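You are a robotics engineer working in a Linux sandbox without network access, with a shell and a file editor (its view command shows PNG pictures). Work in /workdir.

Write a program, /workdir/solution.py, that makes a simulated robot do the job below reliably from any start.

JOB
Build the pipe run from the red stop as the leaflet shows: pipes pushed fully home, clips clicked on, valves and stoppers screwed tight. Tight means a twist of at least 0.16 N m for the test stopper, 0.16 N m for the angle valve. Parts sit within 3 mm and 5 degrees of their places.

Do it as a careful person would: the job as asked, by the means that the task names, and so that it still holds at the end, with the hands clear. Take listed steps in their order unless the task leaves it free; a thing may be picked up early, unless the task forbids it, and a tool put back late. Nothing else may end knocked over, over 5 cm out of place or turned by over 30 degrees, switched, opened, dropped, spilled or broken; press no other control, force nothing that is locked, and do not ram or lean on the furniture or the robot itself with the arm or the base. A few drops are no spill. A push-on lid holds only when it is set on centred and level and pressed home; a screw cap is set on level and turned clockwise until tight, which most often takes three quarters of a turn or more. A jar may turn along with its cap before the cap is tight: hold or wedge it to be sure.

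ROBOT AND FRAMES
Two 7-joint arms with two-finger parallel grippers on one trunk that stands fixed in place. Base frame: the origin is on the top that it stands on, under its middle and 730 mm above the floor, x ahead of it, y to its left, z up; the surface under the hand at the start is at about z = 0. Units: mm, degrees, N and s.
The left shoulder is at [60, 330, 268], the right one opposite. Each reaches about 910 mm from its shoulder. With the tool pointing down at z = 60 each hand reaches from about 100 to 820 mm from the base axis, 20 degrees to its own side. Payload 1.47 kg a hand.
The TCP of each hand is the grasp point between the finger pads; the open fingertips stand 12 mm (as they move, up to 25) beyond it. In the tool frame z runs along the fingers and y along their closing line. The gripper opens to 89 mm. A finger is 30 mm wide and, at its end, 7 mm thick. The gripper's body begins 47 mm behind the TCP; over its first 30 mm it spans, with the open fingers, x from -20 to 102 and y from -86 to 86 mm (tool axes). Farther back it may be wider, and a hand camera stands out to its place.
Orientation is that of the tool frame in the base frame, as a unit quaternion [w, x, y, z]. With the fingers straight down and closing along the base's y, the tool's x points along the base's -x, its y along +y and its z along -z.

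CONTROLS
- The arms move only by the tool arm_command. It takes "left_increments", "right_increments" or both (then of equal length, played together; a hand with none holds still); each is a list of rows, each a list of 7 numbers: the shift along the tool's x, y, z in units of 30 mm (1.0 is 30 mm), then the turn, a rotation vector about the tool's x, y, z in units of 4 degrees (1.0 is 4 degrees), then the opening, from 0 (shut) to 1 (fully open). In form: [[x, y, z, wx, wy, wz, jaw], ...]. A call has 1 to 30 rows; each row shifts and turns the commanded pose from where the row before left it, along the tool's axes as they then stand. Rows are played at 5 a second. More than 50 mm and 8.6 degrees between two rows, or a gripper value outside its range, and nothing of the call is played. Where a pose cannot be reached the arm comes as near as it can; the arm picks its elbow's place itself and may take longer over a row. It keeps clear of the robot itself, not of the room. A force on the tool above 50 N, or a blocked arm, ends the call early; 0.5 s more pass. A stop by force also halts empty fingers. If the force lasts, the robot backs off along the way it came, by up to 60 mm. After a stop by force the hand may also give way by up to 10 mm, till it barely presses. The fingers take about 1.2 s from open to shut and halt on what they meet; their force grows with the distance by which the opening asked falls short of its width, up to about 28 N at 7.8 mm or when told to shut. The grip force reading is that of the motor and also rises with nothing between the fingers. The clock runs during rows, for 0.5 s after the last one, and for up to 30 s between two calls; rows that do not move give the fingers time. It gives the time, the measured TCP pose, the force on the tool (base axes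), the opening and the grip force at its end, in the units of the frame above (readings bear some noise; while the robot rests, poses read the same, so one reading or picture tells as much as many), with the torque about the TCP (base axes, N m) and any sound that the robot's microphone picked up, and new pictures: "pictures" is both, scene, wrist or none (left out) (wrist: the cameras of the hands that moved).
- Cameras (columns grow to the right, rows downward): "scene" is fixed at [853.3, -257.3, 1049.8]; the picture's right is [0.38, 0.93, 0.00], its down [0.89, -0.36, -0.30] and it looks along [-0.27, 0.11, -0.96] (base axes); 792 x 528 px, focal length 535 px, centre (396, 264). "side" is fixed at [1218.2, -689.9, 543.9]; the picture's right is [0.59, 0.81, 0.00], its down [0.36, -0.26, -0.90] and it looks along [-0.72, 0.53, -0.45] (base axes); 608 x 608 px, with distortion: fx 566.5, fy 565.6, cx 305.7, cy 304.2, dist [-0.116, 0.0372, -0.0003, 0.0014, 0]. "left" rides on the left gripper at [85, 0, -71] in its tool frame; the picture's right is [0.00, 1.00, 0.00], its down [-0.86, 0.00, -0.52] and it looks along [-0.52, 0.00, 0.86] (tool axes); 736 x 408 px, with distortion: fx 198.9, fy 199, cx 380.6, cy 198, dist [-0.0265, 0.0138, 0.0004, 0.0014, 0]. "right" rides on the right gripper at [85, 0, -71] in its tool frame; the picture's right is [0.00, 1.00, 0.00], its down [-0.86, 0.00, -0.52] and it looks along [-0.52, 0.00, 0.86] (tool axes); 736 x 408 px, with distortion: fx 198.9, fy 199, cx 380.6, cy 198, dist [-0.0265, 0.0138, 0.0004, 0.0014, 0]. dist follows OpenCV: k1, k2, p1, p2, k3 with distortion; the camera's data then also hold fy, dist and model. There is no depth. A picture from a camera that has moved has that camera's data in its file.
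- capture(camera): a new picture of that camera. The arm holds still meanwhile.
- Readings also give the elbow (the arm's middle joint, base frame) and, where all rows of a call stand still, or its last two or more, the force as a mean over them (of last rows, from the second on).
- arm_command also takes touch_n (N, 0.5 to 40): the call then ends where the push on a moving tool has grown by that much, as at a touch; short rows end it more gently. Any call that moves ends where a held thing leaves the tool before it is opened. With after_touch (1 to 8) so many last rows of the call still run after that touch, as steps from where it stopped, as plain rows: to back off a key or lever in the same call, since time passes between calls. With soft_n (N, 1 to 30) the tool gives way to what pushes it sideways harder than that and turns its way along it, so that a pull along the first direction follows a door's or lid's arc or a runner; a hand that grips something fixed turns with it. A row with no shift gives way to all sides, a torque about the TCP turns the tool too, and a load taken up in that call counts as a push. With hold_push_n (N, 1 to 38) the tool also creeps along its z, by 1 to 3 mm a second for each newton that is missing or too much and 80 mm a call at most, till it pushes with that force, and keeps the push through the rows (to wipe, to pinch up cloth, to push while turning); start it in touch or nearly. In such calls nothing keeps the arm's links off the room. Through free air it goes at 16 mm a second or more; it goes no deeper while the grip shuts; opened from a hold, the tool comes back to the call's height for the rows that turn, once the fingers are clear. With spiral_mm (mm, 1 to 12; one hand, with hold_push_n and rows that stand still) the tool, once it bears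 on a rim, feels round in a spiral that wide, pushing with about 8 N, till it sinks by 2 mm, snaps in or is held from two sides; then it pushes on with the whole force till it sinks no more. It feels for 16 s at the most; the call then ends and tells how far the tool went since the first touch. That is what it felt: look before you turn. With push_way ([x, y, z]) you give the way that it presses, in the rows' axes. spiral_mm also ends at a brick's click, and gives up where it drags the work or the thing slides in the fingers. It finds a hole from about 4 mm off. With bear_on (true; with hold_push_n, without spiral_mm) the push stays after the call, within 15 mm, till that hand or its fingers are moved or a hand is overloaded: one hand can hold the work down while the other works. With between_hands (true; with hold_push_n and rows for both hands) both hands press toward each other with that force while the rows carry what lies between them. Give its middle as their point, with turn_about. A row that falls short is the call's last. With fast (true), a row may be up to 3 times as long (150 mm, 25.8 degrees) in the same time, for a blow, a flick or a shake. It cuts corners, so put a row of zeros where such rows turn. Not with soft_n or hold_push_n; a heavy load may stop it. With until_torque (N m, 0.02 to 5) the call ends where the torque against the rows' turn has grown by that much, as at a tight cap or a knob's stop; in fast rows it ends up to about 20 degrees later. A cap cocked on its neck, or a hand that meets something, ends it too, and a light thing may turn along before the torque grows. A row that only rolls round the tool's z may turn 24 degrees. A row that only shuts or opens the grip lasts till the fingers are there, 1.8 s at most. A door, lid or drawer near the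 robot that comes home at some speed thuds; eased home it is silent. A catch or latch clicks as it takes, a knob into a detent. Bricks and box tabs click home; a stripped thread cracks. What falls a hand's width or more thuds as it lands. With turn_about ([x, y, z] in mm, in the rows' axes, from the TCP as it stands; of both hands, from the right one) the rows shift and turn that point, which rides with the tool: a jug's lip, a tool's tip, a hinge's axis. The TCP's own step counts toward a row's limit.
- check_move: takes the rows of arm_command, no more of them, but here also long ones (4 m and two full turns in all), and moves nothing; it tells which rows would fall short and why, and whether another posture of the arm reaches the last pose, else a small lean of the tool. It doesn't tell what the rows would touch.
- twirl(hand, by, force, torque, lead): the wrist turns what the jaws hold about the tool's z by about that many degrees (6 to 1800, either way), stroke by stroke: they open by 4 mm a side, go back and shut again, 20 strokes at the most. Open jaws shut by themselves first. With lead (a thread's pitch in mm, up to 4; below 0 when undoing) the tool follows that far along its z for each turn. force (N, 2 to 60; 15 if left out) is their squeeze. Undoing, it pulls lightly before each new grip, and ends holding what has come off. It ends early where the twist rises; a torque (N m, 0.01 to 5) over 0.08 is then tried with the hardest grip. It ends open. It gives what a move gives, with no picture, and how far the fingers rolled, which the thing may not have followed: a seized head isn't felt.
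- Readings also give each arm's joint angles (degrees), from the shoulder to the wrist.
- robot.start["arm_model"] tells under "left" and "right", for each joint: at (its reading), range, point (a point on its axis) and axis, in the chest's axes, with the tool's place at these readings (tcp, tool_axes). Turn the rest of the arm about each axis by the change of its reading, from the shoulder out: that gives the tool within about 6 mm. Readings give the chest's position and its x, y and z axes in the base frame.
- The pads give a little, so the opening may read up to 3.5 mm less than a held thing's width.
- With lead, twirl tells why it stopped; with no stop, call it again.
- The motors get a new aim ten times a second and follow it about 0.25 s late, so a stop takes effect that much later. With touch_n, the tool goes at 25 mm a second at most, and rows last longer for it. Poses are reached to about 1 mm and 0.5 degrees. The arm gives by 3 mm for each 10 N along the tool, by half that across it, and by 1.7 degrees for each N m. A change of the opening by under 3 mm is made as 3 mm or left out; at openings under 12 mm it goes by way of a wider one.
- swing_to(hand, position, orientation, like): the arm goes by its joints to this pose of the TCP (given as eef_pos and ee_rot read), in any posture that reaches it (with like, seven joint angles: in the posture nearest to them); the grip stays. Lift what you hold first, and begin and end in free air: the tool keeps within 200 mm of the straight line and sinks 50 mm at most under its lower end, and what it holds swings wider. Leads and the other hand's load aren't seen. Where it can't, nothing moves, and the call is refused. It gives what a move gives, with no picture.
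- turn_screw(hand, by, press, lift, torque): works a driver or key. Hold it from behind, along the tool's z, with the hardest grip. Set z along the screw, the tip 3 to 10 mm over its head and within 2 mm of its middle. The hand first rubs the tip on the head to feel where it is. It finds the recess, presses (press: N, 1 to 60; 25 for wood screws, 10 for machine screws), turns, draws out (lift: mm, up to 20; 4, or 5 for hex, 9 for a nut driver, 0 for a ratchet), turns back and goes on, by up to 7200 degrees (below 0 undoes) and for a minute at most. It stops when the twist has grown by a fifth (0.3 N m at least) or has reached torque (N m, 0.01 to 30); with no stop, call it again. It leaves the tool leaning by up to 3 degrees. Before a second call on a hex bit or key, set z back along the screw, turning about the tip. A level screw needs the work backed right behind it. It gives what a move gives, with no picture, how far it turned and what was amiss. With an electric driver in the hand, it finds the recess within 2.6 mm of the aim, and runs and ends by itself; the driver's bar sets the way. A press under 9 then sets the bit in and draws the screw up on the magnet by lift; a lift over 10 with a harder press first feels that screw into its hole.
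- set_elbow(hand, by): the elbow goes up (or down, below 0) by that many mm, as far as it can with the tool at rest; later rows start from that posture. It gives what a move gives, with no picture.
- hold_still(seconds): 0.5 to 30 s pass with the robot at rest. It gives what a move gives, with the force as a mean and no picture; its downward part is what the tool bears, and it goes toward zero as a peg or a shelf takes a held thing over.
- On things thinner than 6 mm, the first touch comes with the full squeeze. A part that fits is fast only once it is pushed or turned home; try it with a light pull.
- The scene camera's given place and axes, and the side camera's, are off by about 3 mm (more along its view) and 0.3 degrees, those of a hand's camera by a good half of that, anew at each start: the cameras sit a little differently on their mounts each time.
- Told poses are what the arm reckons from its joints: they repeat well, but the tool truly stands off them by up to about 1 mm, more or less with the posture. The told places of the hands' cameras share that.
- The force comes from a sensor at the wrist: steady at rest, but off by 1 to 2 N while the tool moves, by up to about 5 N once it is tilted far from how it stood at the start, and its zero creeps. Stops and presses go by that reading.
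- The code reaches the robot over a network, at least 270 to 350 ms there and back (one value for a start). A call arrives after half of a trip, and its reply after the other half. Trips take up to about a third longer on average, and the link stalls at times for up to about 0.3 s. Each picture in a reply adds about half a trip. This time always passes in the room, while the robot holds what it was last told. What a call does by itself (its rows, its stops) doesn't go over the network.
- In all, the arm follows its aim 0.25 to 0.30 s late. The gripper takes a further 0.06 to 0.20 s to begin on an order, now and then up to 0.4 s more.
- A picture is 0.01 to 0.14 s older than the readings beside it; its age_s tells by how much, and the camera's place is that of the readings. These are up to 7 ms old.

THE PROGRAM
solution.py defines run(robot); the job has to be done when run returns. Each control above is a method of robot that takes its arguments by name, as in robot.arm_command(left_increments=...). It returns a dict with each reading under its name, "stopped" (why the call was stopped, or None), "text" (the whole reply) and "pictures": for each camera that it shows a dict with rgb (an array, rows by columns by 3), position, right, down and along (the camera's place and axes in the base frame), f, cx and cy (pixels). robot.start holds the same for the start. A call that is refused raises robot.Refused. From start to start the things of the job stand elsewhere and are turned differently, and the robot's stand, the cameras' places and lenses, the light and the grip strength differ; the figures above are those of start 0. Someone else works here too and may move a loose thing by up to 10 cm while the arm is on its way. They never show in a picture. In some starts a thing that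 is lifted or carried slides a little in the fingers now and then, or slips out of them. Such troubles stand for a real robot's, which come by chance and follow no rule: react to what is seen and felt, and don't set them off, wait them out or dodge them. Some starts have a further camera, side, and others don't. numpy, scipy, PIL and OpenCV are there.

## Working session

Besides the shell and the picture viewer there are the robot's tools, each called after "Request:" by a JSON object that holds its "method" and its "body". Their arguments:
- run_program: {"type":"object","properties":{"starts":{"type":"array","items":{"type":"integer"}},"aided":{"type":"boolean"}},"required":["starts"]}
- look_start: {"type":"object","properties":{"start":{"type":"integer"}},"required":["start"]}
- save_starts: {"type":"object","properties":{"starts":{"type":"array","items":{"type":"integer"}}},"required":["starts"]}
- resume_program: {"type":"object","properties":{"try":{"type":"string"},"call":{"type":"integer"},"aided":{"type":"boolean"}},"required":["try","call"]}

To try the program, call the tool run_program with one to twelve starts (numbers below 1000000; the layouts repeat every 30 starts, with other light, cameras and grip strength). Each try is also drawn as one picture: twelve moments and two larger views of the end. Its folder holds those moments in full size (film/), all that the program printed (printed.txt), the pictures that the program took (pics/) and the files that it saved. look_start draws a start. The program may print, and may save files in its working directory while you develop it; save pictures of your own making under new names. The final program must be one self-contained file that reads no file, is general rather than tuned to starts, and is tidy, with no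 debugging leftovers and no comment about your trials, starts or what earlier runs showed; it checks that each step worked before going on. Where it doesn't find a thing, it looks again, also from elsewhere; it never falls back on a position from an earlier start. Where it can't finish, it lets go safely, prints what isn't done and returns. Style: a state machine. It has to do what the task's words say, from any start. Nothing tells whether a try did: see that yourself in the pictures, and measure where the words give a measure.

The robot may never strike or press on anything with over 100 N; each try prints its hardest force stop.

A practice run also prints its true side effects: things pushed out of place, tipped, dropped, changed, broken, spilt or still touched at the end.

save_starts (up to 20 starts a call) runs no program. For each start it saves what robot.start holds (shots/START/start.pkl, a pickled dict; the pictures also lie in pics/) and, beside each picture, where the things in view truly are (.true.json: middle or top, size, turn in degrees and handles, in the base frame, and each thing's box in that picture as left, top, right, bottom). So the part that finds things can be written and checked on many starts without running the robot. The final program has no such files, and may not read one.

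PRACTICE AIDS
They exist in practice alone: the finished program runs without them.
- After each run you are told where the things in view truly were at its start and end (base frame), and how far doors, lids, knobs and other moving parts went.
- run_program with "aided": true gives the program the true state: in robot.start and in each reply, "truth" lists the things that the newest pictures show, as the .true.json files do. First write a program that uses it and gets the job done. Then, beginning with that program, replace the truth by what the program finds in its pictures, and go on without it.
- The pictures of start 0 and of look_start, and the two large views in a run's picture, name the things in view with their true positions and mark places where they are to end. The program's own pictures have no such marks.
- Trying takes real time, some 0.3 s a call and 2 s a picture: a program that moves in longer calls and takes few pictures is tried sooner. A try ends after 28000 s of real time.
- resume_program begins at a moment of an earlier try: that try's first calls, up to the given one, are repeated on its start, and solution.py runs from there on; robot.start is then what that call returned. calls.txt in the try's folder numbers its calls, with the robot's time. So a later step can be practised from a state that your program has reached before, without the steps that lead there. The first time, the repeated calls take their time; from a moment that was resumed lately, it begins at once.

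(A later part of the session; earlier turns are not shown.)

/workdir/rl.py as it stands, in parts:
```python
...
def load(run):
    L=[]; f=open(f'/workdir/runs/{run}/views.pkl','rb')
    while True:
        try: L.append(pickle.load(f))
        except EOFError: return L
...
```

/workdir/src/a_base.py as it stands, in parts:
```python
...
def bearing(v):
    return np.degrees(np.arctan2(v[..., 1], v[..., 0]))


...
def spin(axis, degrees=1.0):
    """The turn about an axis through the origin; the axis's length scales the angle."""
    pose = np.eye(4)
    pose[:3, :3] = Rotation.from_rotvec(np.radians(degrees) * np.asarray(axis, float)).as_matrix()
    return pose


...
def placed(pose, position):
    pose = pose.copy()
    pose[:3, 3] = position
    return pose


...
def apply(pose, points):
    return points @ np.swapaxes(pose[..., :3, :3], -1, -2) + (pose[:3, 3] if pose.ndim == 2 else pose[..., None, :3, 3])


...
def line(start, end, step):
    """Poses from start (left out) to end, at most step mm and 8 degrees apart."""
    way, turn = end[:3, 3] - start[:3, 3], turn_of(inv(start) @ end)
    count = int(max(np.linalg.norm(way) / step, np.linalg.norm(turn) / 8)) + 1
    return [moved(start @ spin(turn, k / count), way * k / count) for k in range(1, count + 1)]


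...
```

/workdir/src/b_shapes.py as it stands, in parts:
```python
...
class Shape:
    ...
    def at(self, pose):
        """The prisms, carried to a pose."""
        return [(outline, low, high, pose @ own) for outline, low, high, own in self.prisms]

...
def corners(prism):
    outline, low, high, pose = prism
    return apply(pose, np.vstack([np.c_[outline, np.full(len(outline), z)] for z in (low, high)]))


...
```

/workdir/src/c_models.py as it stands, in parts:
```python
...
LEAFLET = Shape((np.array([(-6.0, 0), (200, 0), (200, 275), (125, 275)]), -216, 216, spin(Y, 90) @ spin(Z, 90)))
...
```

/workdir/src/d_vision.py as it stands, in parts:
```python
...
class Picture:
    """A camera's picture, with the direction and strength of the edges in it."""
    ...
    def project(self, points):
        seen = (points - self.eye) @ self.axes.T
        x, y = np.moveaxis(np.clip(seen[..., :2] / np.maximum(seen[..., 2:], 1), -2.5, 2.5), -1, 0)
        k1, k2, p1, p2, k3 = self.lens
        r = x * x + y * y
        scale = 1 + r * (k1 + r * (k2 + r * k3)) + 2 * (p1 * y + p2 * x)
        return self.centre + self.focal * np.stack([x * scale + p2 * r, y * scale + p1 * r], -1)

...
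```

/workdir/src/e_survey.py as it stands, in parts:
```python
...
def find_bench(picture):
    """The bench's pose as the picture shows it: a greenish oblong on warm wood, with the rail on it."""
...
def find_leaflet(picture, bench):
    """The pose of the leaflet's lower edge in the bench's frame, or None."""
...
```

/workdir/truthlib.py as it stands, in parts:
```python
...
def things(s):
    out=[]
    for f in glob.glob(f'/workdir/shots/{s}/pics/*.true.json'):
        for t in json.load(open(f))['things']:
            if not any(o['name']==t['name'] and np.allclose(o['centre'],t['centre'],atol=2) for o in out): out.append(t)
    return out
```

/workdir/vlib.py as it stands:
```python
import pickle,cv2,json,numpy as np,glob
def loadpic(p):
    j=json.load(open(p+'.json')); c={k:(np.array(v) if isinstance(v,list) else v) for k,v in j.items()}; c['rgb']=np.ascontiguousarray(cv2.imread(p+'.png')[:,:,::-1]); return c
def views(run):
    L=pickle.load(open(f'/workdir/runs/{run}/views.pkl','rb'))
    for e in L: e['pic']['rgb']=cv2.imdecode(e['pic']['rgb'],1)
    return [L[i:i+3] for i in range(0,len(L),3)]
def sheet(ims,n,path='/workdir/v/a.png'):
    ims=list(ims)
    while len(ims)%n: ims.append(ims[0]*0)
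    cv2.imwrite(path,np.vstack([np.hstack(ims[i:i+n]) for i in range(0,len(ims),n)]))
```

```bash
cd /workdir; cat src/g_world.py src/e_survey.py
```

```text
# -------------------------------------------------------------------- world

class Terrain:
    """The height of what stands on the table, seen from above, as it is and widened by some margins."""

    CORNER, SIZE, MARGINS = np.array([100, -800]), (800, 1600), (2, 4, 8)

    def __init__(self, prisms):
        heights = np.zeros(self.SIZE, np.float32)
        for prism in prisms:
            low, high = self.cells(corners(prism).min(0) - 1), self.cells(corners(prism).max(0) + 2)
            window = heights[low[0]:high[0], low[1]:high[1]]
            cells = np.argwhere(window > -1) + low + self.CORNER
            tops = Shape(prism).exit(np.c_[cells, np.zeros(len(cells))], Z[None]) if len(cells) else window
            np.maximum(window, tops.reshape(window.shape), out=window)
        self.heights = {0: heights, **{margin: grown(heights, margin) for margin in self.MARGINS}}

    def cells(self, points):
        return tuple(np.clip(np.int32(points[..., k] - self.CORNER[k] + 0.5), 0, self.SIZE[k] - 1) for k in (0, 1))

    def above(self, points, margin=0):
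        """How far the lowest of the points stays above the terrain."""
        return np.min(points[..., 2] - self.heights[margin][self.cells(points)], axis=-1)

    def room(self, points):
        """How many of the margins the points keep."""
        return sum(self.above(points, margin) > 1 for margin in self.MARGINS)


def spread(count):
    """Directions spread evenly over the sphere."""
    height, angle = 1 - (2 * np.arange(count) + 1) / count, 2.4 * np.arange(count)
    return np.c_[np.sqrt(1 - height ** 2) * np.cos(angle), np.sqrt(1 - height ** 2) * np.sin(angle), height]


@dataclass(eq=False)
class Part:
    """A part, known at first by its material and place alone, and by its kind and pose after a close look."""
    material: str
    place: np.ndarray
    doubt: int = 0          # 1 for a faint spot, 2 where a close look found nothing
    kind: Kind = None
    pose: np.ndarray = None
    fresh: bool = False     # whether the pose was seen since the last upset
    fitted: bool = False

    def put(self, pose):
        self.pose, self.place = pose, apply(pose, self.kind.shape.middle)

    def distance(self, place):
        return np.linalg.norm((self.place - place)[:2])

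    def prisms(self):
        if self.kind:
            return self.kind.shape.at(self.pose)
        return [rod(32, 0, 58 if self.material == "brass" else 44, shift(*self.place[:2]), 12)]


class World:
    """What is known of the bench, the rail and the parts."""

    def __init__(self):
        self.bench = self.rail = self.leaflet = None
        self.parts = []

    def loose(self):
        return [part for part in self.parts if not part.fitted and not part.doubt]

    def terrain(self, without=None):
        prisms = BENCH.at(self.bench) + RAIL.at(self.rail) + RAIL_BED.at(self.rail)
        prisms += [] if self.leaflet is None else LEAFLET.at(self.bench @ self.leaflet)
        return Terrain(prisms + [prism for part in self.parts if part is not without and not part.doubt
                                 for prism in part.prisms()])

    def spots(self, picture, seen):
        """Where each material shows in a picture that shows the bench at the pose seen."""
        known = [*BENCH.prisms[1:], *RAIL.at(RAIL_ON_BENCH), *([] if self.leaflet is None else LEAFLET.at(self.leaflet))]
        known += [prism for part in self.parts if part.fitted for prism in part.kind.shape.at(inv(self.bench) @ part.pose)]
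        return {material: [apply(self.bench, place) for place in places]
                for material, places in find_spots(picture, seen, known).items()}

    def add_spots(self, spots, wanted):
        """Takes in the spots that are new; of each material, as many as are wanted count as likely."""
        for material, places in spots.items():
            same = [part for part in self.parts if part.material == material and not part.fitted]
            places = [place for place in places if all(part.distance(place) > 10 for part in same if part.doubt == 2)]
            self.parts += [Part(material, place, int(rank >= wanted.count(material))) for rank, place in enumerate(places[:8])
                           if all(part.distance(place) > 25 for part in same if part.doubt < 2)]

    def align(self, pictures, place, spans=(0,)):
        """Corrects the bench and the rail from pictures taken near a place, trying starts as far off as the spans."""
        about, on_bench = placed(self.bench, place), inv(self.bench) @ self.rail
        starts = [self.bench @ shift(x, y) for x, y in product(spans, spans)]
        self.bench = locate(BENCH, starts, pictures, (2, 2, 0.4 * len(spans), 0.03, 0.03, 0.15), about)
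        self.rail = self.bench @ on_bench
        if np.all(np.abs(apply(inv(self.rail), place)[:2]) < (240, 60)):
            starts = [self.rail @ shift(x) for x in (0, -1.5, 1.5, -3, 3)]
            self.rail = locate(RAIL, starts, pictures, (1, 1, 0.2, 0.02, 0.02, 0.1), about)

    def recognise(self, part, pictures, thorough=True):
        """Finds the kind and pose of a part in close pictures. Tells whether they show it."""
        ground, finds = Terrain(BOARD.at(self.bench)), []

        def weigh(kind, pose):
            pose = refine(kind.shape, pose, pictures)
            share, evidence = support(kind.shape, pose, pictures)
            sunk = max(0, -ground.above(apply(pose, kind.shape.points)) - 2.5)
            finds.append((evidence - 25 * sunk, share / kind.plain, kind, pose))

        if part.kind:
            weigh(part.kind, part.pose)
        for tumbled in (False, True)[:1 + thorough]:
            for kind in (kind for kind in KINDS if kind.material == part.material):
                rests = [tipped(down, -Z) for down in (spread(70) if tumbled else kind.downs)]
                rotations = every(turns(Z, range(0, 360, 20 if tumbled else 15)), rests)
                for pose in search(kind.shape, rotations, part.place, pictures, *((24, 4) if tumbled else (6, 2))):
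                    weigh(kind, refine(kind.shape, pose, pictures, reaches=(7, 5, 4)) if tumbled else pose)
            evidence, plain, kind, pose = max(finds, key=lambda find: find[0])
            if plain > 0.87:
                break
        note('  recognise', part.material, kind.name, 'plain %.2f ev %.0f' % (plain, evidence), 'tumbled' * tumbled, versus(kind, pose))  #DEV
        if plain < (0.65 if thorough else 0.8) or evidence < 40:
            return False
        part.kind, part.doubt, part.fresh = kind, 0, True
        part.put(kind.squared(pose))
        self.parts = [other for other in self.parts if other is part or other.fitted or other.distance(part.place) > 15]
        return True


# ------------------------------------------------------------------- survey

def tint(picture, points):
    """The logarithm of the colours that show at these points."""
    return np.log(np.float32(sample(picture.rgb, picture.project(points))) + 8)


def find_bench(picture):
    """The bench's pose as the picture shows it: a greenish oblong on warm wood, with the rail on it."""
    points = grid((100, 1000), (-850, 850), 5, BOARD_TOP)
    colours = tint(picture, points)
    warmth = colours[..., 0] - colours[..., 1]
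    warmth = np.clip(warmth, *np.percentile(warmth, (15, 55)))
    finds = []
    for yaw in range(0, 180, 3):
        local = np.abs(apply(spin(Z, -yaw), grid(both(480), both(480), 5)))
        beyond = np.maximum(local[..., 0] - 400, local[..., 1] - 180)
        response = cv2.filter2D(warmth, -1, np.float32(np.sign(beyond) * (np.abs(beyond) < 40)))
        x, y, _ = points.reshape(-1, 3)[response.argmax()]
        finds.append((response.max(), yaw, x, y))
    _, yaw, x, y = max(finds)
    poses = [refine(BOARD, shift(x, y) @ spin(Z, yaw + turn), [picture], (9, 9, 0, 0, 0, 2), reaches=(5, 4, 3, 2))
             for turn in (0, 180)]
    poses = [refine(BENCH, pose, [picture], (3, 3, 6, 0.4, 0.4, 0.5)) for pose in poses]
    return max(poses, key=lambda pose: support(RAIL, pose @ RAIL_ON_BENCH, [picture])[1] + support(BENCH, pose, [picture])[1])


def blur(image, sigma):
    return cv2.GaussianBlur(np.float32(image), (0, 0), sigma)


def grown(image, radius):
    return cv2.dilate(np.float32(image), cv2.getStructuringElement(cv2.MORPH_ELLIPSE, (2 * radius + 1,) * 2))


def shades(picture, bench, points):
    """Lightness, redness and blueness at these points of the bench's frame, against the board's own colour."""
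    board = apply(bench, grid((-390, 390), (-170, 170), 10, BOARD_TOP))
    grey = np.median(tint(picture, board)[sample(picture.clear, picture.project(board)) > 0.9], axis=0)
    red, light, blue = np.moveaxis(tint(picture, apply(bench, points)) - grey, -1, 0)
    return light, red - light, blue - light


def find_leaflet(picture, bench):
    """The pose of the leaflet's lower edge in the bench's frame, or None."""
    points = grid((-500, 500), (186, 400), 2)
    light, _, blue = shades(picture, bench, points)
    _, labels, stats, _ = cv2.connectedComponentsWithStats(np.uint8(blur((blue > -0.06) & (light > -0.2), 1.5) > 0.7))
    wide = [label for label, stat in enumerate(stats) if label and stat[cv2.CC_STAT_WIDTH] > 150]
    if not wide:
        return None
    sheet = points[np.isin(labels, wide)]
    left, right = (sheet[np.argmax(sheet @ (way, -1.5, 0))] for way in (-1, 1))
    return placed(spin(Z, bearing(right - left)), (left + right) / 2)


def find_spots(picture, bench, known):
    """The places in the bench's frame where each material shows beside the known prisms, the likeliest first."""
    picture.cover([(outline, low, high, bench @ pose) for outline, low, high, pose in known])
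    points = grid((-580, 580), (-210, 300), 2, 28)
    free = sample(picture.clear, picture.project(apply(bench, points)))
    light, red, blue = shades(picture, bench, points)
    colours = dict(blue=(blue > 0.3) & (red < -0.2), brass=(blue < -0.55) & (red < 0.62),
                   copper=(red > 0.32) & (red < 0.8), white=(light > 0.3) & (red < 0.07) & (blue > 0))
    spots = {}
    for material, colour in colours.items():
        spots[material] = peaks(points, colour * free, 55 if material == "copper" else 32)
        free = free * (1 - grown(blur(colour, 2) > (0.8 if material == "white" else 0.5), 6))
    # Chrome has no colour of its own: it shows as edges that run in more than one direction.
    slope = np.dstack(np.gradient(blur(light, 0.6)))
    slope = unit(slope) * (np.clip(np.linalg.norm(slope, axis=2) / 0.04 - 1, 0, 1) * free)[..., None]
    a, b = np.moveaxis(slope, 2, 0)
    spots["chrome"] = peaks(points, blur(a * a + b * b, 4) - np.hypot(blur(a * a - b * b, 4), blur(2 * a * b, 4)), 32)
    return spots


def peaks(points, shown, radius):
    """The middles of the part-sized patches in a map, the strongest first."""
    density, places = blur(shown, 7) - blur(shown, 20), []
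    for peak in sorted(map(tuple, np.argwhere((density == grown(density, 14)) & (density > 0.04))), key=density.item)[::-1]:
        place = points[peak]
        for _ in range(3):
            place = np.average(points, (0, 1), shown * (np.linalg.norm(points - place, axis=-1) < radius))
        if place[1] > -190 and all(np.linalg.norm(place - other) > 25 for other in places):
            places.append(place)
    return places
```

```bash
cd /workdir; cat dv.py | head -60; cat rl.py; python - <<'E'
import pickle, numpy as np
np.set_printoptions(suppress=True, linewidth=200, precision=3)
s=pickle.load(open('shots/0/start.pkl','rb'))
for h in ('left','right'):
    m=s['arm_model'][h]
    for k,v in m.items(): print(h,k,np.array(v))
print([k for k in s])
E
```

```text
import sys,os
def build(*mods):
    g={'__name__':'dv'}
    exec(''.join(open(f'/workdir/src/{m}.py').read() for m in mods),g); return g
globals().update(build('a_base','b_shapes','c_models','d_vision','e_survey','f_kinds','g_world','h_planner','i_hand','j_job','dev'))
from vlib import *
def draw(p,items,ctr=None,sc=4,half=50,dots=True):
    if ctr is None: ctr=apply(items[0][1],items[0][0].middle)
    m=p.project(np.array(ctr,float))
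    A=np.array([[sc,0,sc*(half-m[0]+.5)-.5],[0,sc,sc*(half-m[1]+.5)-.5]])
    im=cv2.warpAffine(p.rgb[:,:,::-1],A,(int(2*half*sc),int(2*half*sc)),flags=cv2.INTER_CUBIC)
    for shape,pose in items if dots else []:
        P,_,d,f,w=p.match(shape,pose,0.8)
        for q,ff,ww in zip((p.project(P)-m+half)*sc-.5,f,w):
            if ww>0.05 and np.abs(q).max()<3000: cv2.circle(im,(int(q[0]*16),int(q[1]*16)),int(10+sc*2),(0,255,0) if ff>.3 else (255,0,255),-1,cv2.LINE_AA,4)
    return im
from scipy.spatial import cKDTree
def fitdims(fn,q,samples,slack,iters=6,zero_mean=None,prior=2.0,reaches=(2,1.4,1,1,.8,.8),about=None):
    """samples: list of [pose, pictures]; q dict of dims"""
    names=list(q); q={k:v+0.013*np.sin(i*1.7+1) for i,(k,v) in enumerate(q.items())}; slack=np.array(slack,float)
    P0=[s[0].copy() for s in samples]
    for it in range(iters):
        M=fn(**q); tree=cKDTree(M.points); D=[]
        for n in names:
            for eps in (1e-4,-1e-4):
                M2=fn(**{**q,n:q[n]+eps})
                if len(M2.points)==len(M.points): break
            D.append((M2.points-M.points)/eps if len(M2.points)==len(M.points) else 0*M.points)
        D=np.array(D); H=np.eye(len(names))/prior**2; b=np.zeros(len(names)); back=[]
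        for s in samples:
            pose,pics=s[:2]
            P,A,d,f,w=map(np.concatenate,zip(*[p.match(M,pose,reaches[min(it,len(reaches)-1)]) for p in pics]))
            i=tree.query(apply(inv(pose),P))[1]; Al=A@pose[:3,:3]
            Jq=np.einsum('knj,nj->nk',D[:,i],Al); Jp=np.c_[Al,np.radians(np.cross(M.points[i]-M.middle,Al))]*slack; W=f*w/4
            Hp=inv((Jp.T*W)@Jp+np.eye(6)); C=(Jq.T*W)@Jp; bp=(Jp.T*W)@d
            H+=(Jq.T*W)@Jq-C@Hp@C.T; b+=(Jq.T*W)@d-C@Hp@bp; back.append((Hp,C,bp))
        if zero_mean is not None:
            m=np.mean([(inv(p0)@s[0])[:3,3]+(slack*(Hp@bp))[:3] for s,p0,(Hp,C,bp) in zip(samples,P0,back)],0); G=np.mean([-(slack[:,None]*(Hp@C.T))[:3] for Hp,C,bp in back],0)
            H+=zero_mean*G.T@G; b+=-zero_mean*G.T@m
        dq=np.linalg.solve(H,b)
        for n,x in zip(names,dq): q[n]+=x
        for s,(Hp,C,bp) in zip(samples,back):
            st=slack*(Hp@(bp-C.T@dq)); s[0]=s[0]@shift(*M.middle)@shift(*st[:3])@spin(st[3:])@shift(*-M.middle)
    M=fn(**q); sd=np.sqrt(np.diag(inv(H)))
    print({n:(round(float(q[n]),2)) for n in names},'sd',sd.round(2),'support %.3f'%np.mean([support(M,*s[:2])[0] for s in samples]))
    return q
from dv import *
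def load(run):
    L=[]; f=open(f'/workdir/runs/{run}/views.pkl','rb')
    while True:
        try: L.append(pickle.load(f))
        except EOFError: return L
def picture(run,e):
    fs=sorted(glob.glob(f'/workdir/runs/{run}/pics/*_left.png')+glob.glob(f'/workdir/runs/{run}/pics/*_right.png')); fs=[f for f in fs if '/000_' not in f]
    p=Picture(dict(e['cam'],rgb=np.ascontiguousarray(cv2.imread(fs[e['n']-1])[:,:,::-1]))); p.cover(Shape(*finger_prisms(e['gap'])).at(e['pose'])); return p
left at [  15.52   10.63   21.18   85.55   -3.83   84.52 -143.35]
left range [[-175.  175.]
 [-116.  118.]
 [-175.  175.]
 [  -3.  181.]
 [-175.  175.]
 [ -95.  178.]
 [-175.  175.]]
left point [[ 60.  330.    0. ]
 [ 60.  330.    0. ]
 [112.1 315.5 288. ]
 [153.4 284.4 279. ]
 [435.6  80.2 323.3]
 [435.6  80.2 323.3]
 [496.5  34.7 226.3]]
left axis [[ 0.     0.    -1.   ]
 [ 0.268  0.964  0.   ]
 [-0.178  0.049 -0.983]
 [ 0.592  0.803 -0.067]
 [-0.798  0.595  0.095]
 [ 0.598  0.801 -0.   ]
 [ 0.     0.     1.   ]]
left slides [False False False False False False False]
left tcp [496.5  34.7  76.5]
left tool_axes [[-1.     0.002  0.   ]
 [ 0.002  1.    -0.   ]
 [ 0.    -0.    -1.   ]]
right at [  82.07  -45.64  -47.82  116.33  -32.27   96.88 -139.89]
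right range [[-175.  175.]
 [-116.  118.]
 [-175.  175.]
 [  -3.  181.]
 [-175.  175.]
 [ -95.  178.]
 [-175.  175.]]
right point [[  60.  -330.     0. ]
 [  60.  -330.     0. ]
 [  31.1 -537.5  204.9]
 [  73.  -518.5  230.1]
 [ 353.8 -336.3  336.3]
 [ 353.8 -336.3  336.3]
 [ 412.  -287.4  239.4]]
right axis [[ 0.     0.     1.   ]
 [-0.99   0.138  0.   ]
 [-0.099 -0.708  0.699]
 [-0.594  0.606  0.53 ]
 [ 0.76   0.639  0.12 ]
 [-0.644  0.765 -0.   ]
 [ 0.001  0.    -1.   ]]
right slides [False False False False False False False]
right tcp [ 412.1 -287.4   89.6]
right tool_axes [[-1.     0.001 -0.001]
 [ 0.001  1.     0.   ]
 [ 0.001  0.    -1.   ]]
['stopped', 'text', 'time_s', 'left_eef_pos', 'left_ee_rot', 'left_contact_force', 'left_moment', 'left_finger_gap', 'left_grasp_force', 'left_joint angles', 'left_elbow', 'right_eef_pos', 'right_ee_rot', 'right_contact_force', 'right_moment', 'right_finger_gap', 'right_grasp_force', 'right_joint angles', 'right_elbow', 'chest position', 'chest axes', 'pictures', 'arm_model']
```

```bash
cd /workdir; ls runs | tail -12; grep -h -i "leant\|lean\|struck\|pressed on\|hardest" runs/030_start*/printed.txt | head -20; ls runs/030_start1; grep -n -i "leant" runs/030_start*/trace.txt | cut -c1-330 | head -40
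```

```text
028_start14
028_start24
028_start26
028_start29
028_start5
029_start10
030_start1
030_start10
030_start13
030_start22
030_start26
030_start3
calls.txt
film
film.png
log.txt
pics
printed.txt
solution.py
trace.txt
views.pkl
runs/030_start1/trace.txt:243:688.1 r arm_c 27  [ 619.4 -123.9  130.5] F [ 0.   0.2 -0.2] M [-0.07 -0.02 -0.01] gap 42.8 J [ 80  72 -72  81  14  71  80] the right upper arm leant on something, up to 53 N | hardest press of base, trunk or arm so far: 51 N | stops so far: 1 
runs/030_start1/trace.txt:267:750.4 r arm_c 5 {'touch_n': 3.5} [544.5 -36.4  54.3] F [ 0.5 -0.1 -0.2] M [ 0.04  0.02 -0.05] gap 42.8 J [   8   62    4   70   52   96 -138] the right upper arm leant on something, up to 6 N | hardest press of base, trunk or arm so far: 51 N | stops so far: 1
runs/030_start1/trace.txt:268:752.8 r arm_c 9 {'touch_n': 3.5} [545.1 -36.3  48.4] F [0.5 0.  0.1] M [ 0.05  0.03 -0.03] gap 42.8 J [   7   62    4   69   52   96 -138] the right upper arm leant on something, up to 15 N | hardest press of base, trunk or arm so far: 51 N | stops so far: 1 
runs/030_start1/trace.txt:269:754.5 r arm_c 1  [545.1 -36.4  48.4] F [ 0.5 -0.2 -0.1] M [ 0.05  0.03 -0.06] gap 57.2 J [   7   62    4   69   52   96 -138] the right upper arm leant on something, up to 9 N | hardest press of base, trunk or arm so far: 51 N | stops so far: 1
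runs/030_start1/trace.txt:270:756.4 r arm_c 4  [544.3 -36.8  98.7] F [ 0.7  0.  -0.1] M [ 0.04  0.04 -0.02] gap 57.2 J [   7   56    4   73   52   97 -136] the right upper arm leant on something, up to 9 N | hardest press of base, trunk or arm so far: 51 N | stops so far: 1
runs/030_start1/trace.txt:571:1538.0 r arm_c 30  [ 635.8 -252.7  135.4] F [ 0.2  0.3 -0.8] M [-0.02 -0.01 -0.03] gap 29.5 J [ 66  74 -71  76  10  80  60] the right upper arm leant on something, up to 64 N | hardest press of base, trunk or arm so far: 87 N | stops so far: 2 
runs/030_start1/trace.txt:572:1539.1 r arm_c 1  [ 636.  -253.2  135.6] F [-0.1 -0.1 -1.2] M [-0.04 -0.02  0.  ] gap 29.5 J [ 66  74 -71  76  10  80  60] the right upper arm leant on something, up to 6 N | hardest press of base, trunk or arm so far: 87 N | stops so far: 2
runs/030_start13/trace.txt:271:801.0 r arm_c 22  [571.5 -26.8 116.4] F [-0.2 -0.2  0.8] M [0.12 0.   0.06] gap 43.3 J [ 85  77 -69  70  10  82 103] the right forearm leant on something, up to 57 N | hardest press of base, trunk or arm so far: 57 N | stops so far: 1 | 
runs/030_start13/trace.txt:291:857.7 r arm_c 18  [656.6 -36.3 131.2] F [-0.4 -0.4  0.3] M [ 0.09 -0.01  0.09] gap 42.9 J [ 85  76 -71  81   8  54  91] the right forearm leant on something, up to 52 N | hardest press of base, trunk or arm so far: 57 N | stops so far: 2 | 
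runs/030_start22/trace.txt:1:4.1 l arm_c 30  [433.5 382.9 286.3] F [-0.1 -0.3 -0.3] M [ 0.05 -0.01  0.  ] gap 88.8 J [-108  -74   55  121   56  109  176] the left upper arm leant on something, up to 12 N | stops so far: 1 | stopped in row 16 (left hand): the arm was blocked
runs/030_start22/trace.txt:2:5.4 l arm_c 30  [433.8 381.4 286.7] F [ 0.3 -0.2 -0.4] M [0.03 0.05 0.  ] gap 88.8 J [-108  -74   54  121   57  110  175] the left upper arm leant on something, up to 21 N | stops so far: 2 | stopped in row 3 (left hand): the arm was blocked 
runs/030_start22/trace.txt:3:7.6 l arm_c 30  [426.4 381.7 298.1] F [-0.1 -0.3 -0.4] M [ 0.05 -0.02  0.  ] gap 88.8 J [-108  -74   52  121   56  112  175] the left upper arm leant on something, up to 32 N | hardest press of base, trunk or arm so far: 32 N | stops so far: 3 |
runs/030_start22/trace.txt:4:9.9 l arm_c 30  [419.  382.8 311.4] F [ 0.3 -0.4 -0.3] M [0.06 0.04 0.  ] gap 88.8 J [-111  -76   50  120   56  116  175] the left upper arm leant on something, up to 51 N | hardest press of base, trunk or arm so far: 48 N | stops so far: 4 |
runs/030_start26/trace.txt:453:1227.6 l arm_c 11 {'touch_n': 3.5} [677.3 192.   64.1] F [ 0.2 -0.5  0.3] M [ 0.14 -0.14  0.  ] gap 54.9 J [ 26  56 -38  72  60  82  49] the left upper arm leant on something, up to 12 N
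runs/030_start26/trace.txt:454:1229.5 l arm_c 5 {'touch_n': 3.5} [677.7 192.4  50.3] F [ 0.3 -0.5  0.6] M [ 0.16 -0.14  0.01] gap 54.9 J [ 26  57 -38  72  60  81  48] the left upper arm leant on something, up to 22 N
runs/030_start26/trace.txt:455:1231.9 l arm_c 7 {'touch_n': 3.5} [677.3 192.   43.2] F [ 0.  -0.4  0.5] M [ 0.14 -0.18  0.03] gap 54.9 J [ 26  58 -37  72  61  80  48] the left upper arm leant on something, up to 26 N
runs/030_start26/trace.txt:456:1233.1 l arm_c 1 {'touch_n': 3.5} [677.4 192.8  41.9] F [ 0.1 -0.5  0.7] M [ 0.16 -0.17  0.01] gap 54.9 J [ 26  58 -37  72  61  80  47] the left upper arm leant on something, up to 28 N
runs/030_start26/trace.txt:457:1235.3 l arm_c 1  [677.  192.8  42.3] F [ 0.2 -0.5  0.7] M [ 0.15 -0.15  0.01] gap 42.8 J [ 26  58 -37  72  61  80  47] the left upper arm leant on something, up to 32 N
runs/030_start26/trace.txt:458:1239.8 l arm_c 19  [663.9 149.3 116.2] F [-0.3 -0.1  0.3] M [-0.03 -0.11 -0.09] gap 42.8 J [ 74  73 -71  80  18  64  88] the left upper arm leant on something, up to 50 N | hardest press of base, trunk or arm so far: 69 N | stops so far: 1 |
runs/030_start26/trace.txt:459:1240.9 l arm_c 1  [663.9 148.9 115.8] F [-0.2 -0.1  0.6] M [-0.05 -0.1  -0.08] gap 42.8 J [ 74  73 -71  80  18  64  88] the left upper arm leant on something, up to 30 N | hardest press of base, trunk or arm so far: 69 N | stops so far: 1
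runs/030_start26/trace.txt:460:1245.1 l arm_c 15  [677.1 195.4  97. ] F [ 0.  -0.3  0.3] M [ 0.12 -0.17  0.02] gap 42.8 J [ 26  53 -39  71  58  85  51] the left upper arm leant on something, up to 30 N | hardest press of base, trunk or arm so far: 69 N | stops so far: 1
runs/030_start26/trace.txt:463:1251.9 l arm_c 4 {'touch_n': 3.5} [677.7 192.3  49.8] F [ 0.3  0.2 -0.2] M [ 0.07 -0.13  0.01] gap 42.8 J [ 26  57 -37  72  59  80  50] the left upper arm leant on something, up to 17 N | hardest press of base, trunk or arm so far: 69 N | stops so far: 1
runs/030_start26/trace.txt:464:1254.5 l arm_c 9 {'touch_n': 3.5} [678.1 193.4  43. ] F [-0.1 -0.2 -0.3] M [ 0.13 -0.18  0.03] gap 42.8 J [ 25  58 -37  72  59  80  49] the left upper arm leant on something, up to 18 N | hardest press of base, trunk or arm so far: 69 N | stops so far: 1 |
runs/030_start26/trace.txt:465:1256.2 l arm_c 1  [678.  193.4  43.1] F [ 0.  -0.2  0.1] M [ 0.13 -0.17  0.03] gap 57.1 J [ 25  58 -37  72  59  80  49] the left upper arm leant on something, up to 10 N | hardest press of base, trunk or arm so far: 69 N | stops so far: 1
runs/030_start26/trace.txt:466:1258.1 l arm_c 4  [677.3 193.2  97. ] F [-0.1  0.  -0.2] M [ 0.08 -0.18  0.01] gap 57.1 J [ 26  52 -38  72  56  83  52] the left upper arm leant on something, up to 10 N | hardest press of base, trunk or arm so far: 69 N | stops so far: 1
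runs/030_start26/trace.txt:476:1288.0 l arm_c 6 {'touch_n': 3.5} [678.2 193.4  43.6] F [-0.1 -0.1  0.1] M [ 0.13 -0.17  0.03] gap 54.9 J [ 25  57 -35  72  59  79  49] the left upper arm leant on something, up to 5 N | hardest press of base, trunk or arm so far: 69 N | stops so far: 1
runs/030_start26/trace.txt:477:1289.1 l arm_c 1 {'touch_n': 3.5} [678.2 193.3  42.4] F [-0.2 -0.1  0. ] M [ 0.13 -0.18  0.03] gap 54.9 J [ 25  57 -35  72  59  79  48] the left upper arm leant on something, up to 5 N | hardest press of base, trunk or arm so far: 69 N | stops so far: 1
runs/030_start26/trace.txt:478:1291.4 l arm_c 1  [678.5 193.4  42.4] F [-0.7 -0.4  2.4] M [ 0.12 -0.24  0.04] gap 42.8 J [ 24  57 -35  72  59  79  49] the left upper arm leant on something, up to 5 N | hardest press of base, trunk or arm so far: 69 N | stops so far: 1
runs/030_start26/trace.txt:479:1298.5 l arm_c 30  [667.9 189.3 111.2] F [-0.4 -0.3  0. ] M [ 0.14 -0.14  0.13] gap 42.8 J [   5   45  -14   87   71   80 -125] the left upper arm leant on something, up to 7 N | hardest press of base, trunk or arm so far: 69 N | stops so far: 1
```

```bash
cd /workdir; cat truthlib.py; export OMP_NUM_THREADS=1 OPENBLAS_NUM_THREADS=1; python - <<'E'
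from truthlib import *
import numpy as np
for s in range(30):
    T=things(s)
    T=T.values() if isinstance(T,dict) else T
    L=[t for t in T if 'leaflet' in t['name']]
    B=[t for t in T if 'board' in t['name'] and 'leaflet' not in t['name']]
    print(s,[{k:v for k,v in t.items() if k not in('name','box')} for t in L][:1], [(t['centre'],t.get('yaw',t.get('turn'))) for t in B][:1])
E
cat /tmp/s20.py
```

```text
import json,glob,numpy as np
def things(s):
    out=[]
    for f in glob.glob(f'/workdir/shots/{s}/pics/*.true.json'):
        for t in json.load(open(f))['things']:
            if not any(o['name']==t['name'] and np.allclose(o['centre'],t['centre'],atol=2) for o in out): out.append(t)
    return out
0 [] [([535.0, -120.0, 14.0], 90.0)]
1 [{'centre': [222.0, -22.0, 133.0], 'size': [420.0, 193.0, 265.0], 'yaw': 93.0, 'tilt': 0, 'foot_top_z': [0.0, 265.0]}] []
2 [{'centre': [229.0, -161.0, 133.0], 'size': [420.0, 193.0, 265.0], 'yaw': 91.0, 'tilt': 0, 'foot_top_z': [0.0, 265.0]}] []
3 [{'centre': [213.0, 38.0, 133.0], 'size': [420.0, 193.0, 265.0], 'yaw': 98.0, 'tilt': 0, 'foot_top_z': [0.0, 265.0]}] []
4 [{'centre': [226.0, -83.0, 133.0], 'size': [420.0, 193.0, 265.0], 'yaw': 91.0, 'tilt': 0, 'foot_top_z': [0.0, 265.0]}] []
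5 [] [([535.0, -70.0, 14.0], 90.0)]
6 [{'centre': [205.0, 7.0, 133.0], 'size': [420.0, 193.0, 265.0], 'yaw': 90.0, 'tilt': 0, 'foot_top_z': [0.0, 265.0]}] []
7 [] [([535.0, 30.0, 14.0], 90.0)]
8 [{'centre': [210.0, -82.0, 133.0], 'size': [420.0, 193.0, 265.0], 'yaw': 90.0, 'tilt': 0, 'foot_top_z': [0.0, 265.0]}] []
9 [{'centre': [203.0, -45.0, 133.0], 'size': [420.0, 193.0, 265.0], 'yaw': 88.0, 'tilt': 0, 'foot_top_z': [0.0, 265.0]}] []
10 [{'centre': [222.0, -92.0, 133.0], 'size': [420.0, 193.0, 265.0], 'yaw': 92.0, 'tilt': 0, 'foot_top_z': [0.0, 265.0]}] []
11 [{'centre': [203.0, -36.0, 133.0], 'size': [420.0, 193.0, 265.0], 'yaw': 101.0, 'tilt': 0, 'foot_top_z': [0.0, 265.0]}] []
12 [] [([535.0, -20.0, 14.0], 90.0)]
13 [{'centre': [239.0, 83.0, 133.0], 'size': [420.0, 193.0, 265.0], 'yaw': 91.0, 'tilt': 0, 'foot_top_z': [0.0, 265.0]}] []
14 [{'centre': [207.0, 13.0, 133.0], 'size': [420.0, 193.0, 265.0], 'yaw': 98.0, 'tilt': 0, 'foot_top_z': [0.0, 265.0]}] []
15 [{'centre': [226.0, 11.0, 133.0], 'size': [420.0, 193.0, 265.0], 'yaw': 95.0, 'tilt': 0, 'foot_top_z': [0.0, 265.0]}] []
16 [] [([535.0, -20.0, 14.0], 90.0)]
17 [{'centre': [222.0, -27.0, 133.0], 'size': [420.0, 193.0, 265.0], 'yaw': 92.0, 'tilt': 0, 'foot_top_z': [0.0, 265.0]}] []
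18 [{'centre': [208.0, 12.0, 133.0], 'size': [420.0, 193.0, 265.0], 'yaw': 85.0, 'tilt': 0, 'foot_top_z': [0.0, 265.0]}] []
19 [] [([535.0, 80.0, 14.0], 90.0)]
20 [{'centre': [204.0, 30.0, 133.0], 'size': [420.0, 193.0, 265.0], 'yaw': 94.0, 'tilt': 0, 'foot_top_z': [0.0, 265.0]}] []
21 [] [([535.0, 80.0, 14.0], 90.0)]
22 [{'centre': [216.0, 39.0, 133.0], 'size': [420.0, 193.0, 265.0], 'yaw': 83.0, 'tilt': 0, 'foot_top_z': [0.0, 265.0]}] []
23 [{'centre': [204.0, 35.0, 133.0], 'size': [420.0, 193.0, 265.0], 'yaw': 95.0, 'tilt': 0, 'foot_top_z': [0.0, 265.0]}] []
24 [] [([535.0, 80.0, 14.0], 90.0)]
25 [] [([535.0, -20.0, 14.0], 90.0)]
26 [] [([535.0, 80.0, 14.0], 90.0)]
27 [] [([535.0, -20.0, 14.0], 90.0)]
28 [] [([535.0, -20.0, 14.0], 90.0)]
29 [] [([535.0, -20.0, 14.0], 90.0)]
import sys,time,resource; sys.path.insert(0,'/workdir')
t0=time.time()
from dv import *
print('import',round(time.time()-t0,1),[len(k.grasps) for k in KINDS])
R=pickle.load(open('/workdir/layouts.pkl','rb')); K={k.name:k for k in KINDS}
class A(Arm):
    def __init__(s,n,sd): s.name=n; s.shoulder=np.array([60,330.*sd,268]); s.side=sd
arms=[A('left',1),A('right',-1)]
ST=[(ELBOW,shift(-190,0,16),12),(PIPE,shift(-130.5,0,36),21),(TEE,shift(-70,0,16),22),(PIPE,shift(-10.5,0,36),21),(TEE,shift(50,0,16),22),(PIPE,shift(109.5,0,36),21),(ELBOW,shift(170,0,16)@spin(Z,180),22)]
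ST+=[(CLIP,shift(x,0,16),0) for x in SEATS]+[(VALVE,shift(x,0,56),0) for x in(-70,50)]+[(STOPPER,shift(x,0,56),0) for x in(-190,170)]
for s in map(int,sys.argv[1:]):
    Wb,L,Lf=R[s]; L=[[K[n],P,False] for n,P in L]; rail=Wb@RAIL_ON_BENCH; txt=''; t0=time.time(); tm=0
    def planner(part,goal,e): return Planner(arms,Terrain(BENCH.at(Wb)+RAIL.at(rail)+LEAFLET.at(Lf)+[p for l in L if l is not part for p in l[0].shape.at(l[1])]),Wb,part[0],goal,e*Y,np.zeros)
    for kind,g,e in ST:
        txt+=' '+kind.name[0]+':'; last=None
        for n in range(7):
            c=sorted([l for l in L if l[0] is kind and not l[2]],key=lambda l:(l is not last,l[1][1,3]))
            for part in c:
                t2=time.time(); pl=planner(part,rail@g,e); h=pl.plan(part[1]); tm=max(tm,time.time()-t2)
                if h: last=part; break
                txt+='x'
            else:
                b=c[0]
                for part in sorted([l for l in L if l is not b and not l[2]],key=lambda l:np.linalg.norm(l[1][:3,3]-b[1][:3,3])):
                    if np.linalg.norm(part[1][:3,3]-b[1][:3,3])>110: h=None; break
                    pl=planner(part,part[1],0); h=pl.aside(part[1],b[1][:3,3])
                    if h: txt+='[clear %s]'%part[0].name; break
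            if h is None: txt+='FAIL(%d %d)'%tuple(apply(inv(Wb),b[1][:3,3])[:2]); b[1]=rail@g; b[2]=True; break
            lw=pl.strain(h.arm,(part[1]@h.grasp['pose'])[None],h.grasp['width'][None])[1][0]
            txt+=h.arm.name[0].upper()+('%.0f'%h.cost if n==0 else '')+('n' if lw<6 else '')+('<%d>'%h.grasp['width'] if h.grasp['width']!=part[0].grasps['width'][0] else '')
            part[1]=h.target
            if h.final: part[1]=rail@g; part[2]=True; break
    print(s,txt,'%.0fs max %.0f'%(time.time()-t0,tm),flush=True)
print('MB',resource.getrusage(0).ru_maxrss//1000)
```

```bash
cd /workdir; export OMP_NUM_THREADS=1 OPENBLAS_NUM_THREADS=1; cat src/d_vision.py; cat > /tmp/lf.py <<'E'
import sys; sys.path.insert(0,'/workdir')
from dv import *
from truthlib import things
import json
out={}
for run in sorted(glob.glob('/workdir/runs/02[4-9]_start*')+glob.glob('/workdir/runs/030_start*')):
    fs=[f for f in sorted(glob.glob(run+'/pics/*_scene.png')) if '/000_' not in f]
    if not fs: continue
    s=int(run.split('start')[1]); f=fs[0]
    cam=json.load(open(f[:-4]+'.json'))
    try: p=load_pic(f)
    except NameError:
        print(cam); break
E
python /tmp/lf.py; cat vlib.py | head -40
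```

```text
# ------------------------------------------------------------------- vision

def sample(image, pixels):
    """The image's values at sub-pixel places; zero outside."""
    pixels = np.float32(pixels - 0.5)
    values = cv2.remap(image, pixels.reshape(len(pixels), -1, 2), None, cv2.INTER_LINEAR)
    return values.reshape(*pixels.shape[:-1], *image.shape[2:])


class Picture:
    """A camera's picture, with the direction and strength of the edges in it."""

    def __init__(self, data):
        self.rgb, self.eye = data["rgb"], np.array(data["position"], float)
        self.axes = np.array([data["right"], data["down"], data["along"]], float)
        self.focal = np.array([data["f"], data.get("fy", data["f"])])
        self.centre, self.lens = np.array([data["cx"], data["cy"]]), data.get("dist", np.zeros(5))
        smooth = cv2.GaussianBlur(np.float32(self.rgb), (0, 0), 0.7)
        gx, gy = (cv2.Scharr(smooth, -1, *order, scale=1 / 32) for order in ((1, 0), (0, 1)))
        self.grain = np.dstack([dot(gx, gx) - dot(gy, gy), 2 * dot(gx, gy), dot(gx, gx) + dot(gy, gy)])
        self.faint = 6 * np.median(self.grain[..., 2]) + 6
        self.clear = np.ones(self.rgb.shape[:2], np.float32)

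    def project(self, points):
        seen = (points - self.eye) @ self.axes.T
        x, y = np.moveaxis(np.clip(seen[..., :2] / np.maximum(seen[..., 2:], 1), -2.5, 2.5), -1, 0)
        k1, k2, p1, p2, k3 = self.lens
        r = x * x + y * y
        scale = 1 + r * (k1 + r * (k2 + r * k3)) + 2 * (p1 * y + p2 * x)
        return self.centre + self.focal * np.stack([x * scale + p2 * r, y * scale + p1 * r], -1)

    def cover(self, prisms):
        """Leaves out what these prisms hide."""
        for prism in prisms:
            hull = cv2.convexHull(np.int32(self.project(corners(prism))))
            cv2.fillConvexPoly(self.clear, hull, 0)
            cv2.polylines(self.clear, [hull], True, 0, 5)

    def expect(self, shape, pose):
        """Where a shape's edges should show: points, pixels, doubled directions, and weights in pixels."""
        points, tangents, lengths = shape.edges(pose, self.eye)
        pixels = self.project(points)
        du, dv = (self.project(points + 0.1 * tangents) - pixels).T * 10
        size = np.hypot(du, dv) + 1e-6
        directions = np.c_[dv * dv - du * du, -2 * du * dv] / size[:, None] ** 2
        return points, tangents, pixels, directions, lengths * size * sample(self.clear, pixels)

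    def match(self, shape, pose, reach):
        """Looks across each expected edge for a real one within about reach pixels.

        Returns the points, the directions across, the distances in mm, how well each fits (0 to 1), and the weights.
        """
        points, tangents, pixels, directions, weights = self.expect(shape, pose)
        across = unit(np.cross(tangents, points - self.eye))
        stride = self.project(points + across) - pixels
        per_mm = np.linalg.norm(stride, axis=1) + 1e-6
        steps = np.arange(-np.ceil(2.5 * reach) - 1, np.ceil(2.5 * reach) + 2)
        grain = sample(self.grain, pixels[:, None] + steps[:, None] * (stride / per_mm[:, None])[:, None])
        energy = np.maximum(dot(grain[..., :2], directions[:, None]), 0)
        before, here, after = np.sqrt(energy[:, :-2]), np.sqrt(energy[:, 1:-1]), np.sqrt(energy[:, 2:])
        peak = (here > before) & (here >= after)
        offsets = steps[1:-1] + peak * (after - before) / np.maximum(4 * here - 2 * before - 2 * after, 1e-6)
        energy, total = energy[:, 1:-1], grain[:, 1:-1, 2] + 1e-6
        fits = peak * (energy / total) ** 3 * energy / (energy + self.faint) * np.exp(-(offsets / reach) ** 2 / 2)
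        best = np.arange(len(points)), np.argmax(fits * here ** 0.25, axis=1)
        return points, across, offsets[best] / per_mm, fits[best], weights


FREE = (20, 20, 20, 30, 30, 30)


def refine(shape, pose, pictures, slack=FREE, about=None, reaches=(3, 2, 2, 1.4, 1, 1, 0.8, 0.8)):
    """Draws a shape's pose onto the edges in the pictures.

    slack says how far it is likely to be off along and round the axes of the frame about, or of the shape.
    """
    about = pose @ shift(*shape.middle) if about is None else about
    own, slack, change = inv(about) @ pose, np.array(slack, float), np.zeros(6)
    for reach in reaches:
        matches = [picture.match(shape, pose, reach) for picture in pictures]
        points, across, distances, fits, weights = map(np.concatenate, zip(*matches))
        levers = np.radians(np.cross(points - about[:3, 3], across))
        rows = np.c_[across @ about[:3, :3], levers @ about[:3, :3]] * slack
        weighted = rows.T * fits * weights / 4
        step = np.linalg.solve(weighted @ rows + np.eye(6), weighted @ distances - change)
        change += step
        about = about @ shift(*(step * slack)[:3]) @ spin((step * slack)[3:])
        pose = about @ own
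    return pose


def support(shape, pose, pictures):
    """The share of a shape's edges that the pictures bear out, and the evidence in its favour in pixels."""
    fits, weights = map(np.concatenate, zip(*(picture.match(shape, pose, 0.8)[3:] for picture in pictures)))
    return fits @ weights / (weights.sum() + 30), (fits - 0.16) @ weights


def locate(shape, poses, pictures, *options):
    """Refines each of the poses and returns the one that the pictures bear out best."""
    return max((refine(shape, pose, pictures, *options) for pose in poses), key=lambda pose: support(shape, pose, pictures)[1])


def search(shape, rotations, place, pictures, count, coarse=2):
    """Slides the shape about the place in each of the rotations; returns the poses that lie best on the edges."""
    half = 36 // coarse
    offsets = np.mgrid[-20:21:2, -20:21:2, -14:15:3.5].reshape(3, -1).T
    poses = shift(*place) @ rotations @ shift(*-shape.middle)
    scores = np.zeros((len(poses), len(offsets)), np.float32)
    for picture in pictures:
        field = picture.grain[..., :2] * (picture.clear / (picture.grain[..., 2] + picture.faint))[..., None]
        field = cv2.resize(field, None, fx=1 / coarse, fy=1 / coarse, interpolation=cv2.INTER_AREA)
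        padded = np.pad(field, [[half], [half], [0]])
        windows = np.lib.stride_tricks.sliding_window_view(padded, (2 * half + 1,) * 2, axis=(0, 1))
        slides = (picture.project(place + offsets) - picture.project(place)) / coarse + half + 0.5
        for score, pose in zip(scores, poses):
            _, _, pixels, directions, weights = picture.expect(shape, pose)
            u, v = np.clip(np.int32(pixels / coarse), 0, np.array(field.shape[1::-1]) - 1).T
            votes = np.tensordot(np.float32(directions * weights[:, None]), windows[v, u], 2)
            score += sample(votes, slides) - 0.3 / coarse * weights.sum()
    return [moved(poses[k], offsets[scores[k].argmax()]) for k in np.argsort(-scores.max(1))[:count]]
{'position': [798.6, 61.3, 1039.1], 'right': [-0.2633, 0.9647, 0.0], 'down': [0.9267, 0.253, -0.2778], 'along': [-0.268, -0.0732, -0.9606], 'f': 648.8, 'cx': 396.0, 'cy': 264.0, 'age_s': 0.105}
import pickle,cv2,json,numpy as np,glob
def loadpic(p):
    j=json.load(open(p+'.json')); c={k:(np.array(v) if isinstance(v,list) else v) for k,v in j.items()}; c['rgb']=np.ascontiguousarray(cv2.imread(p+'.png')[:,:,::-1]); return c
def views(run):
    L=pickle.load(open(f'/workdir/runs/{run}/views.pkl','rb'))
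    for e in L: e['pic']['rgb']=cv2.imdecode(e['pic']['rgb'],1)
    return [L[i:i+3] for i in range(0,len(L),3)]
def sheet(ims,n,path='/workdir/v/a.png'):
    ims=list(ims)
    while len(ims)%n: ims.append(ims[0]*0)
    cv2.imwrite(path,np.vstack([np.hstack(ims[i:i+n]) for i in range(0,len(ims),n)]))
```

```bash
cd /workdir; export OMP_NUM_THREADS=1 OPENBLAS_NUM_THREADS=1; cat > /tmp/lf.py <<'E'
import sys; sys.path.insert(0,'/workdir')
from dv import *
from truthlib import things
out={}; ims=[]
for run in sorted(glob.glob('/workdir/runs/02[4-9]_start*')+glob.glob('/workdir/runs/030_start*')):
    fs=[f for f in sorted(glob.glob(run+'/pics/*_scene.png')) if '/000_' not in f]
    if not fs: continue
    s=int(run.split('start')[1]); f=fs[0]
    p=Picture(loadpic(f[:-4])); b=find_bench(p); l=find_leaflet(p,b)
    B=placed(spin(Z,bearing(b[:3,0])),(*b[:2,3],0))
    T=[t for t in things(s%30) if 'leaflet' in t['name']]
    L=None if l is None else B@l
    print(run[14:], B[:2,3].round(), None if l is None else (apply(L,np.array([0,96.5,0]))[:2].round(), bearing(L[:3,0]).round()), [(t['centre'],t['yaw']) for t in T])
    out[run[14:]]=L
    if l is not None:
        im=p.rgb[:,:,::-1].copy()
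        for pr in LEAFLET.at(b@l):
            c=p.project(corners(pr)); n=len(c)//2
            for i in range(n):
                for a,bb in ((i,(i+1)%n),(n+i,n+(i+1)%n),(i,n+i)): cv2.line(im,tuple(np.int32(c[a])),tuple(np.int32(c[bb])),(0,0,255),1)
        ims.append(im[:300,100:700])
pickle.dump(out,open('/tmp/lf.pkl','wb'))
sheet(ims[-12:],3)
E
python /tmp/lf.py
```

```text
024_start1 [535. -37.] (array([214., -32.]), np.float64(93.0)) [([222.0, -22.0, 133.0], 93.0)]
025_start1 [535. -37.] (array([216., 199.]), np.float64(99.0)) [([222.0, -22.0, 133.0], 93.0)]
026_start1 [535. -37.] (array([252., 107.]), np.float64(90.0)) [([222.0, -22.0, 133.0], 93.0)]
027_start2 [ 535. -122.] (array([ 223., -161.]), np.float64(91.0)) [([229.0, -161.0, 133.0], 91.0)]
027_start22 [537.  27.] (array([210.,  38.]), np.float64(83.0)) [([216.0, 39.0, 133.0], 83.0)]
028_start13 [541.  87.] (array([238.,  89.]), np.float64(91.0)) [([239.0, 83.0, 133.0], 91.0)]
028_start14 [535. -17.] (array([201.,  17.]), np.float64(98.0)) [([207.0, 13.0, 133.0], 98.0)]
028_start24 [530.  76.] (array([191.,  12.]), np.float64(89.0)) []
028_start26 [528.  88.] (array([187.,  17.]), np.float64(93.0)) []
028_start29 [528. -22.] (array([192., -27.]), np.float64(92.0)) []
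028_start5 [526. -69.] (array([191., -12.]), np.float64(83.0)) []
029_start10 [534. -24.] (array([215., -97.]), np.float64(92.0)) [([222.0, -92.0, 133.0], 92.0)]
030_start1 [533. -16.] (array([214., -15.]), np.float64(93.0)) [([222.0, -22.0, 133.0], 93.0)]
030_start10 [534. -24.] (array([215., -97.]), np.float64(92.0)) [([222.0, -92.0, 133.0], 92.0)]
030_start13 [541.  87.] (array([238.,  89.]), np.float64(91.0)) [([239.0, 83.0, 133.0], 91.0)]
030_start26 [528.  88.] (array([187.,  18.]), np.float64(93.0)) []
030_start3 [537. -17.] (array([215.,  44.]), np.float64(97.0)) [([213.0, 38.0, 133.0], 98.0)]
```

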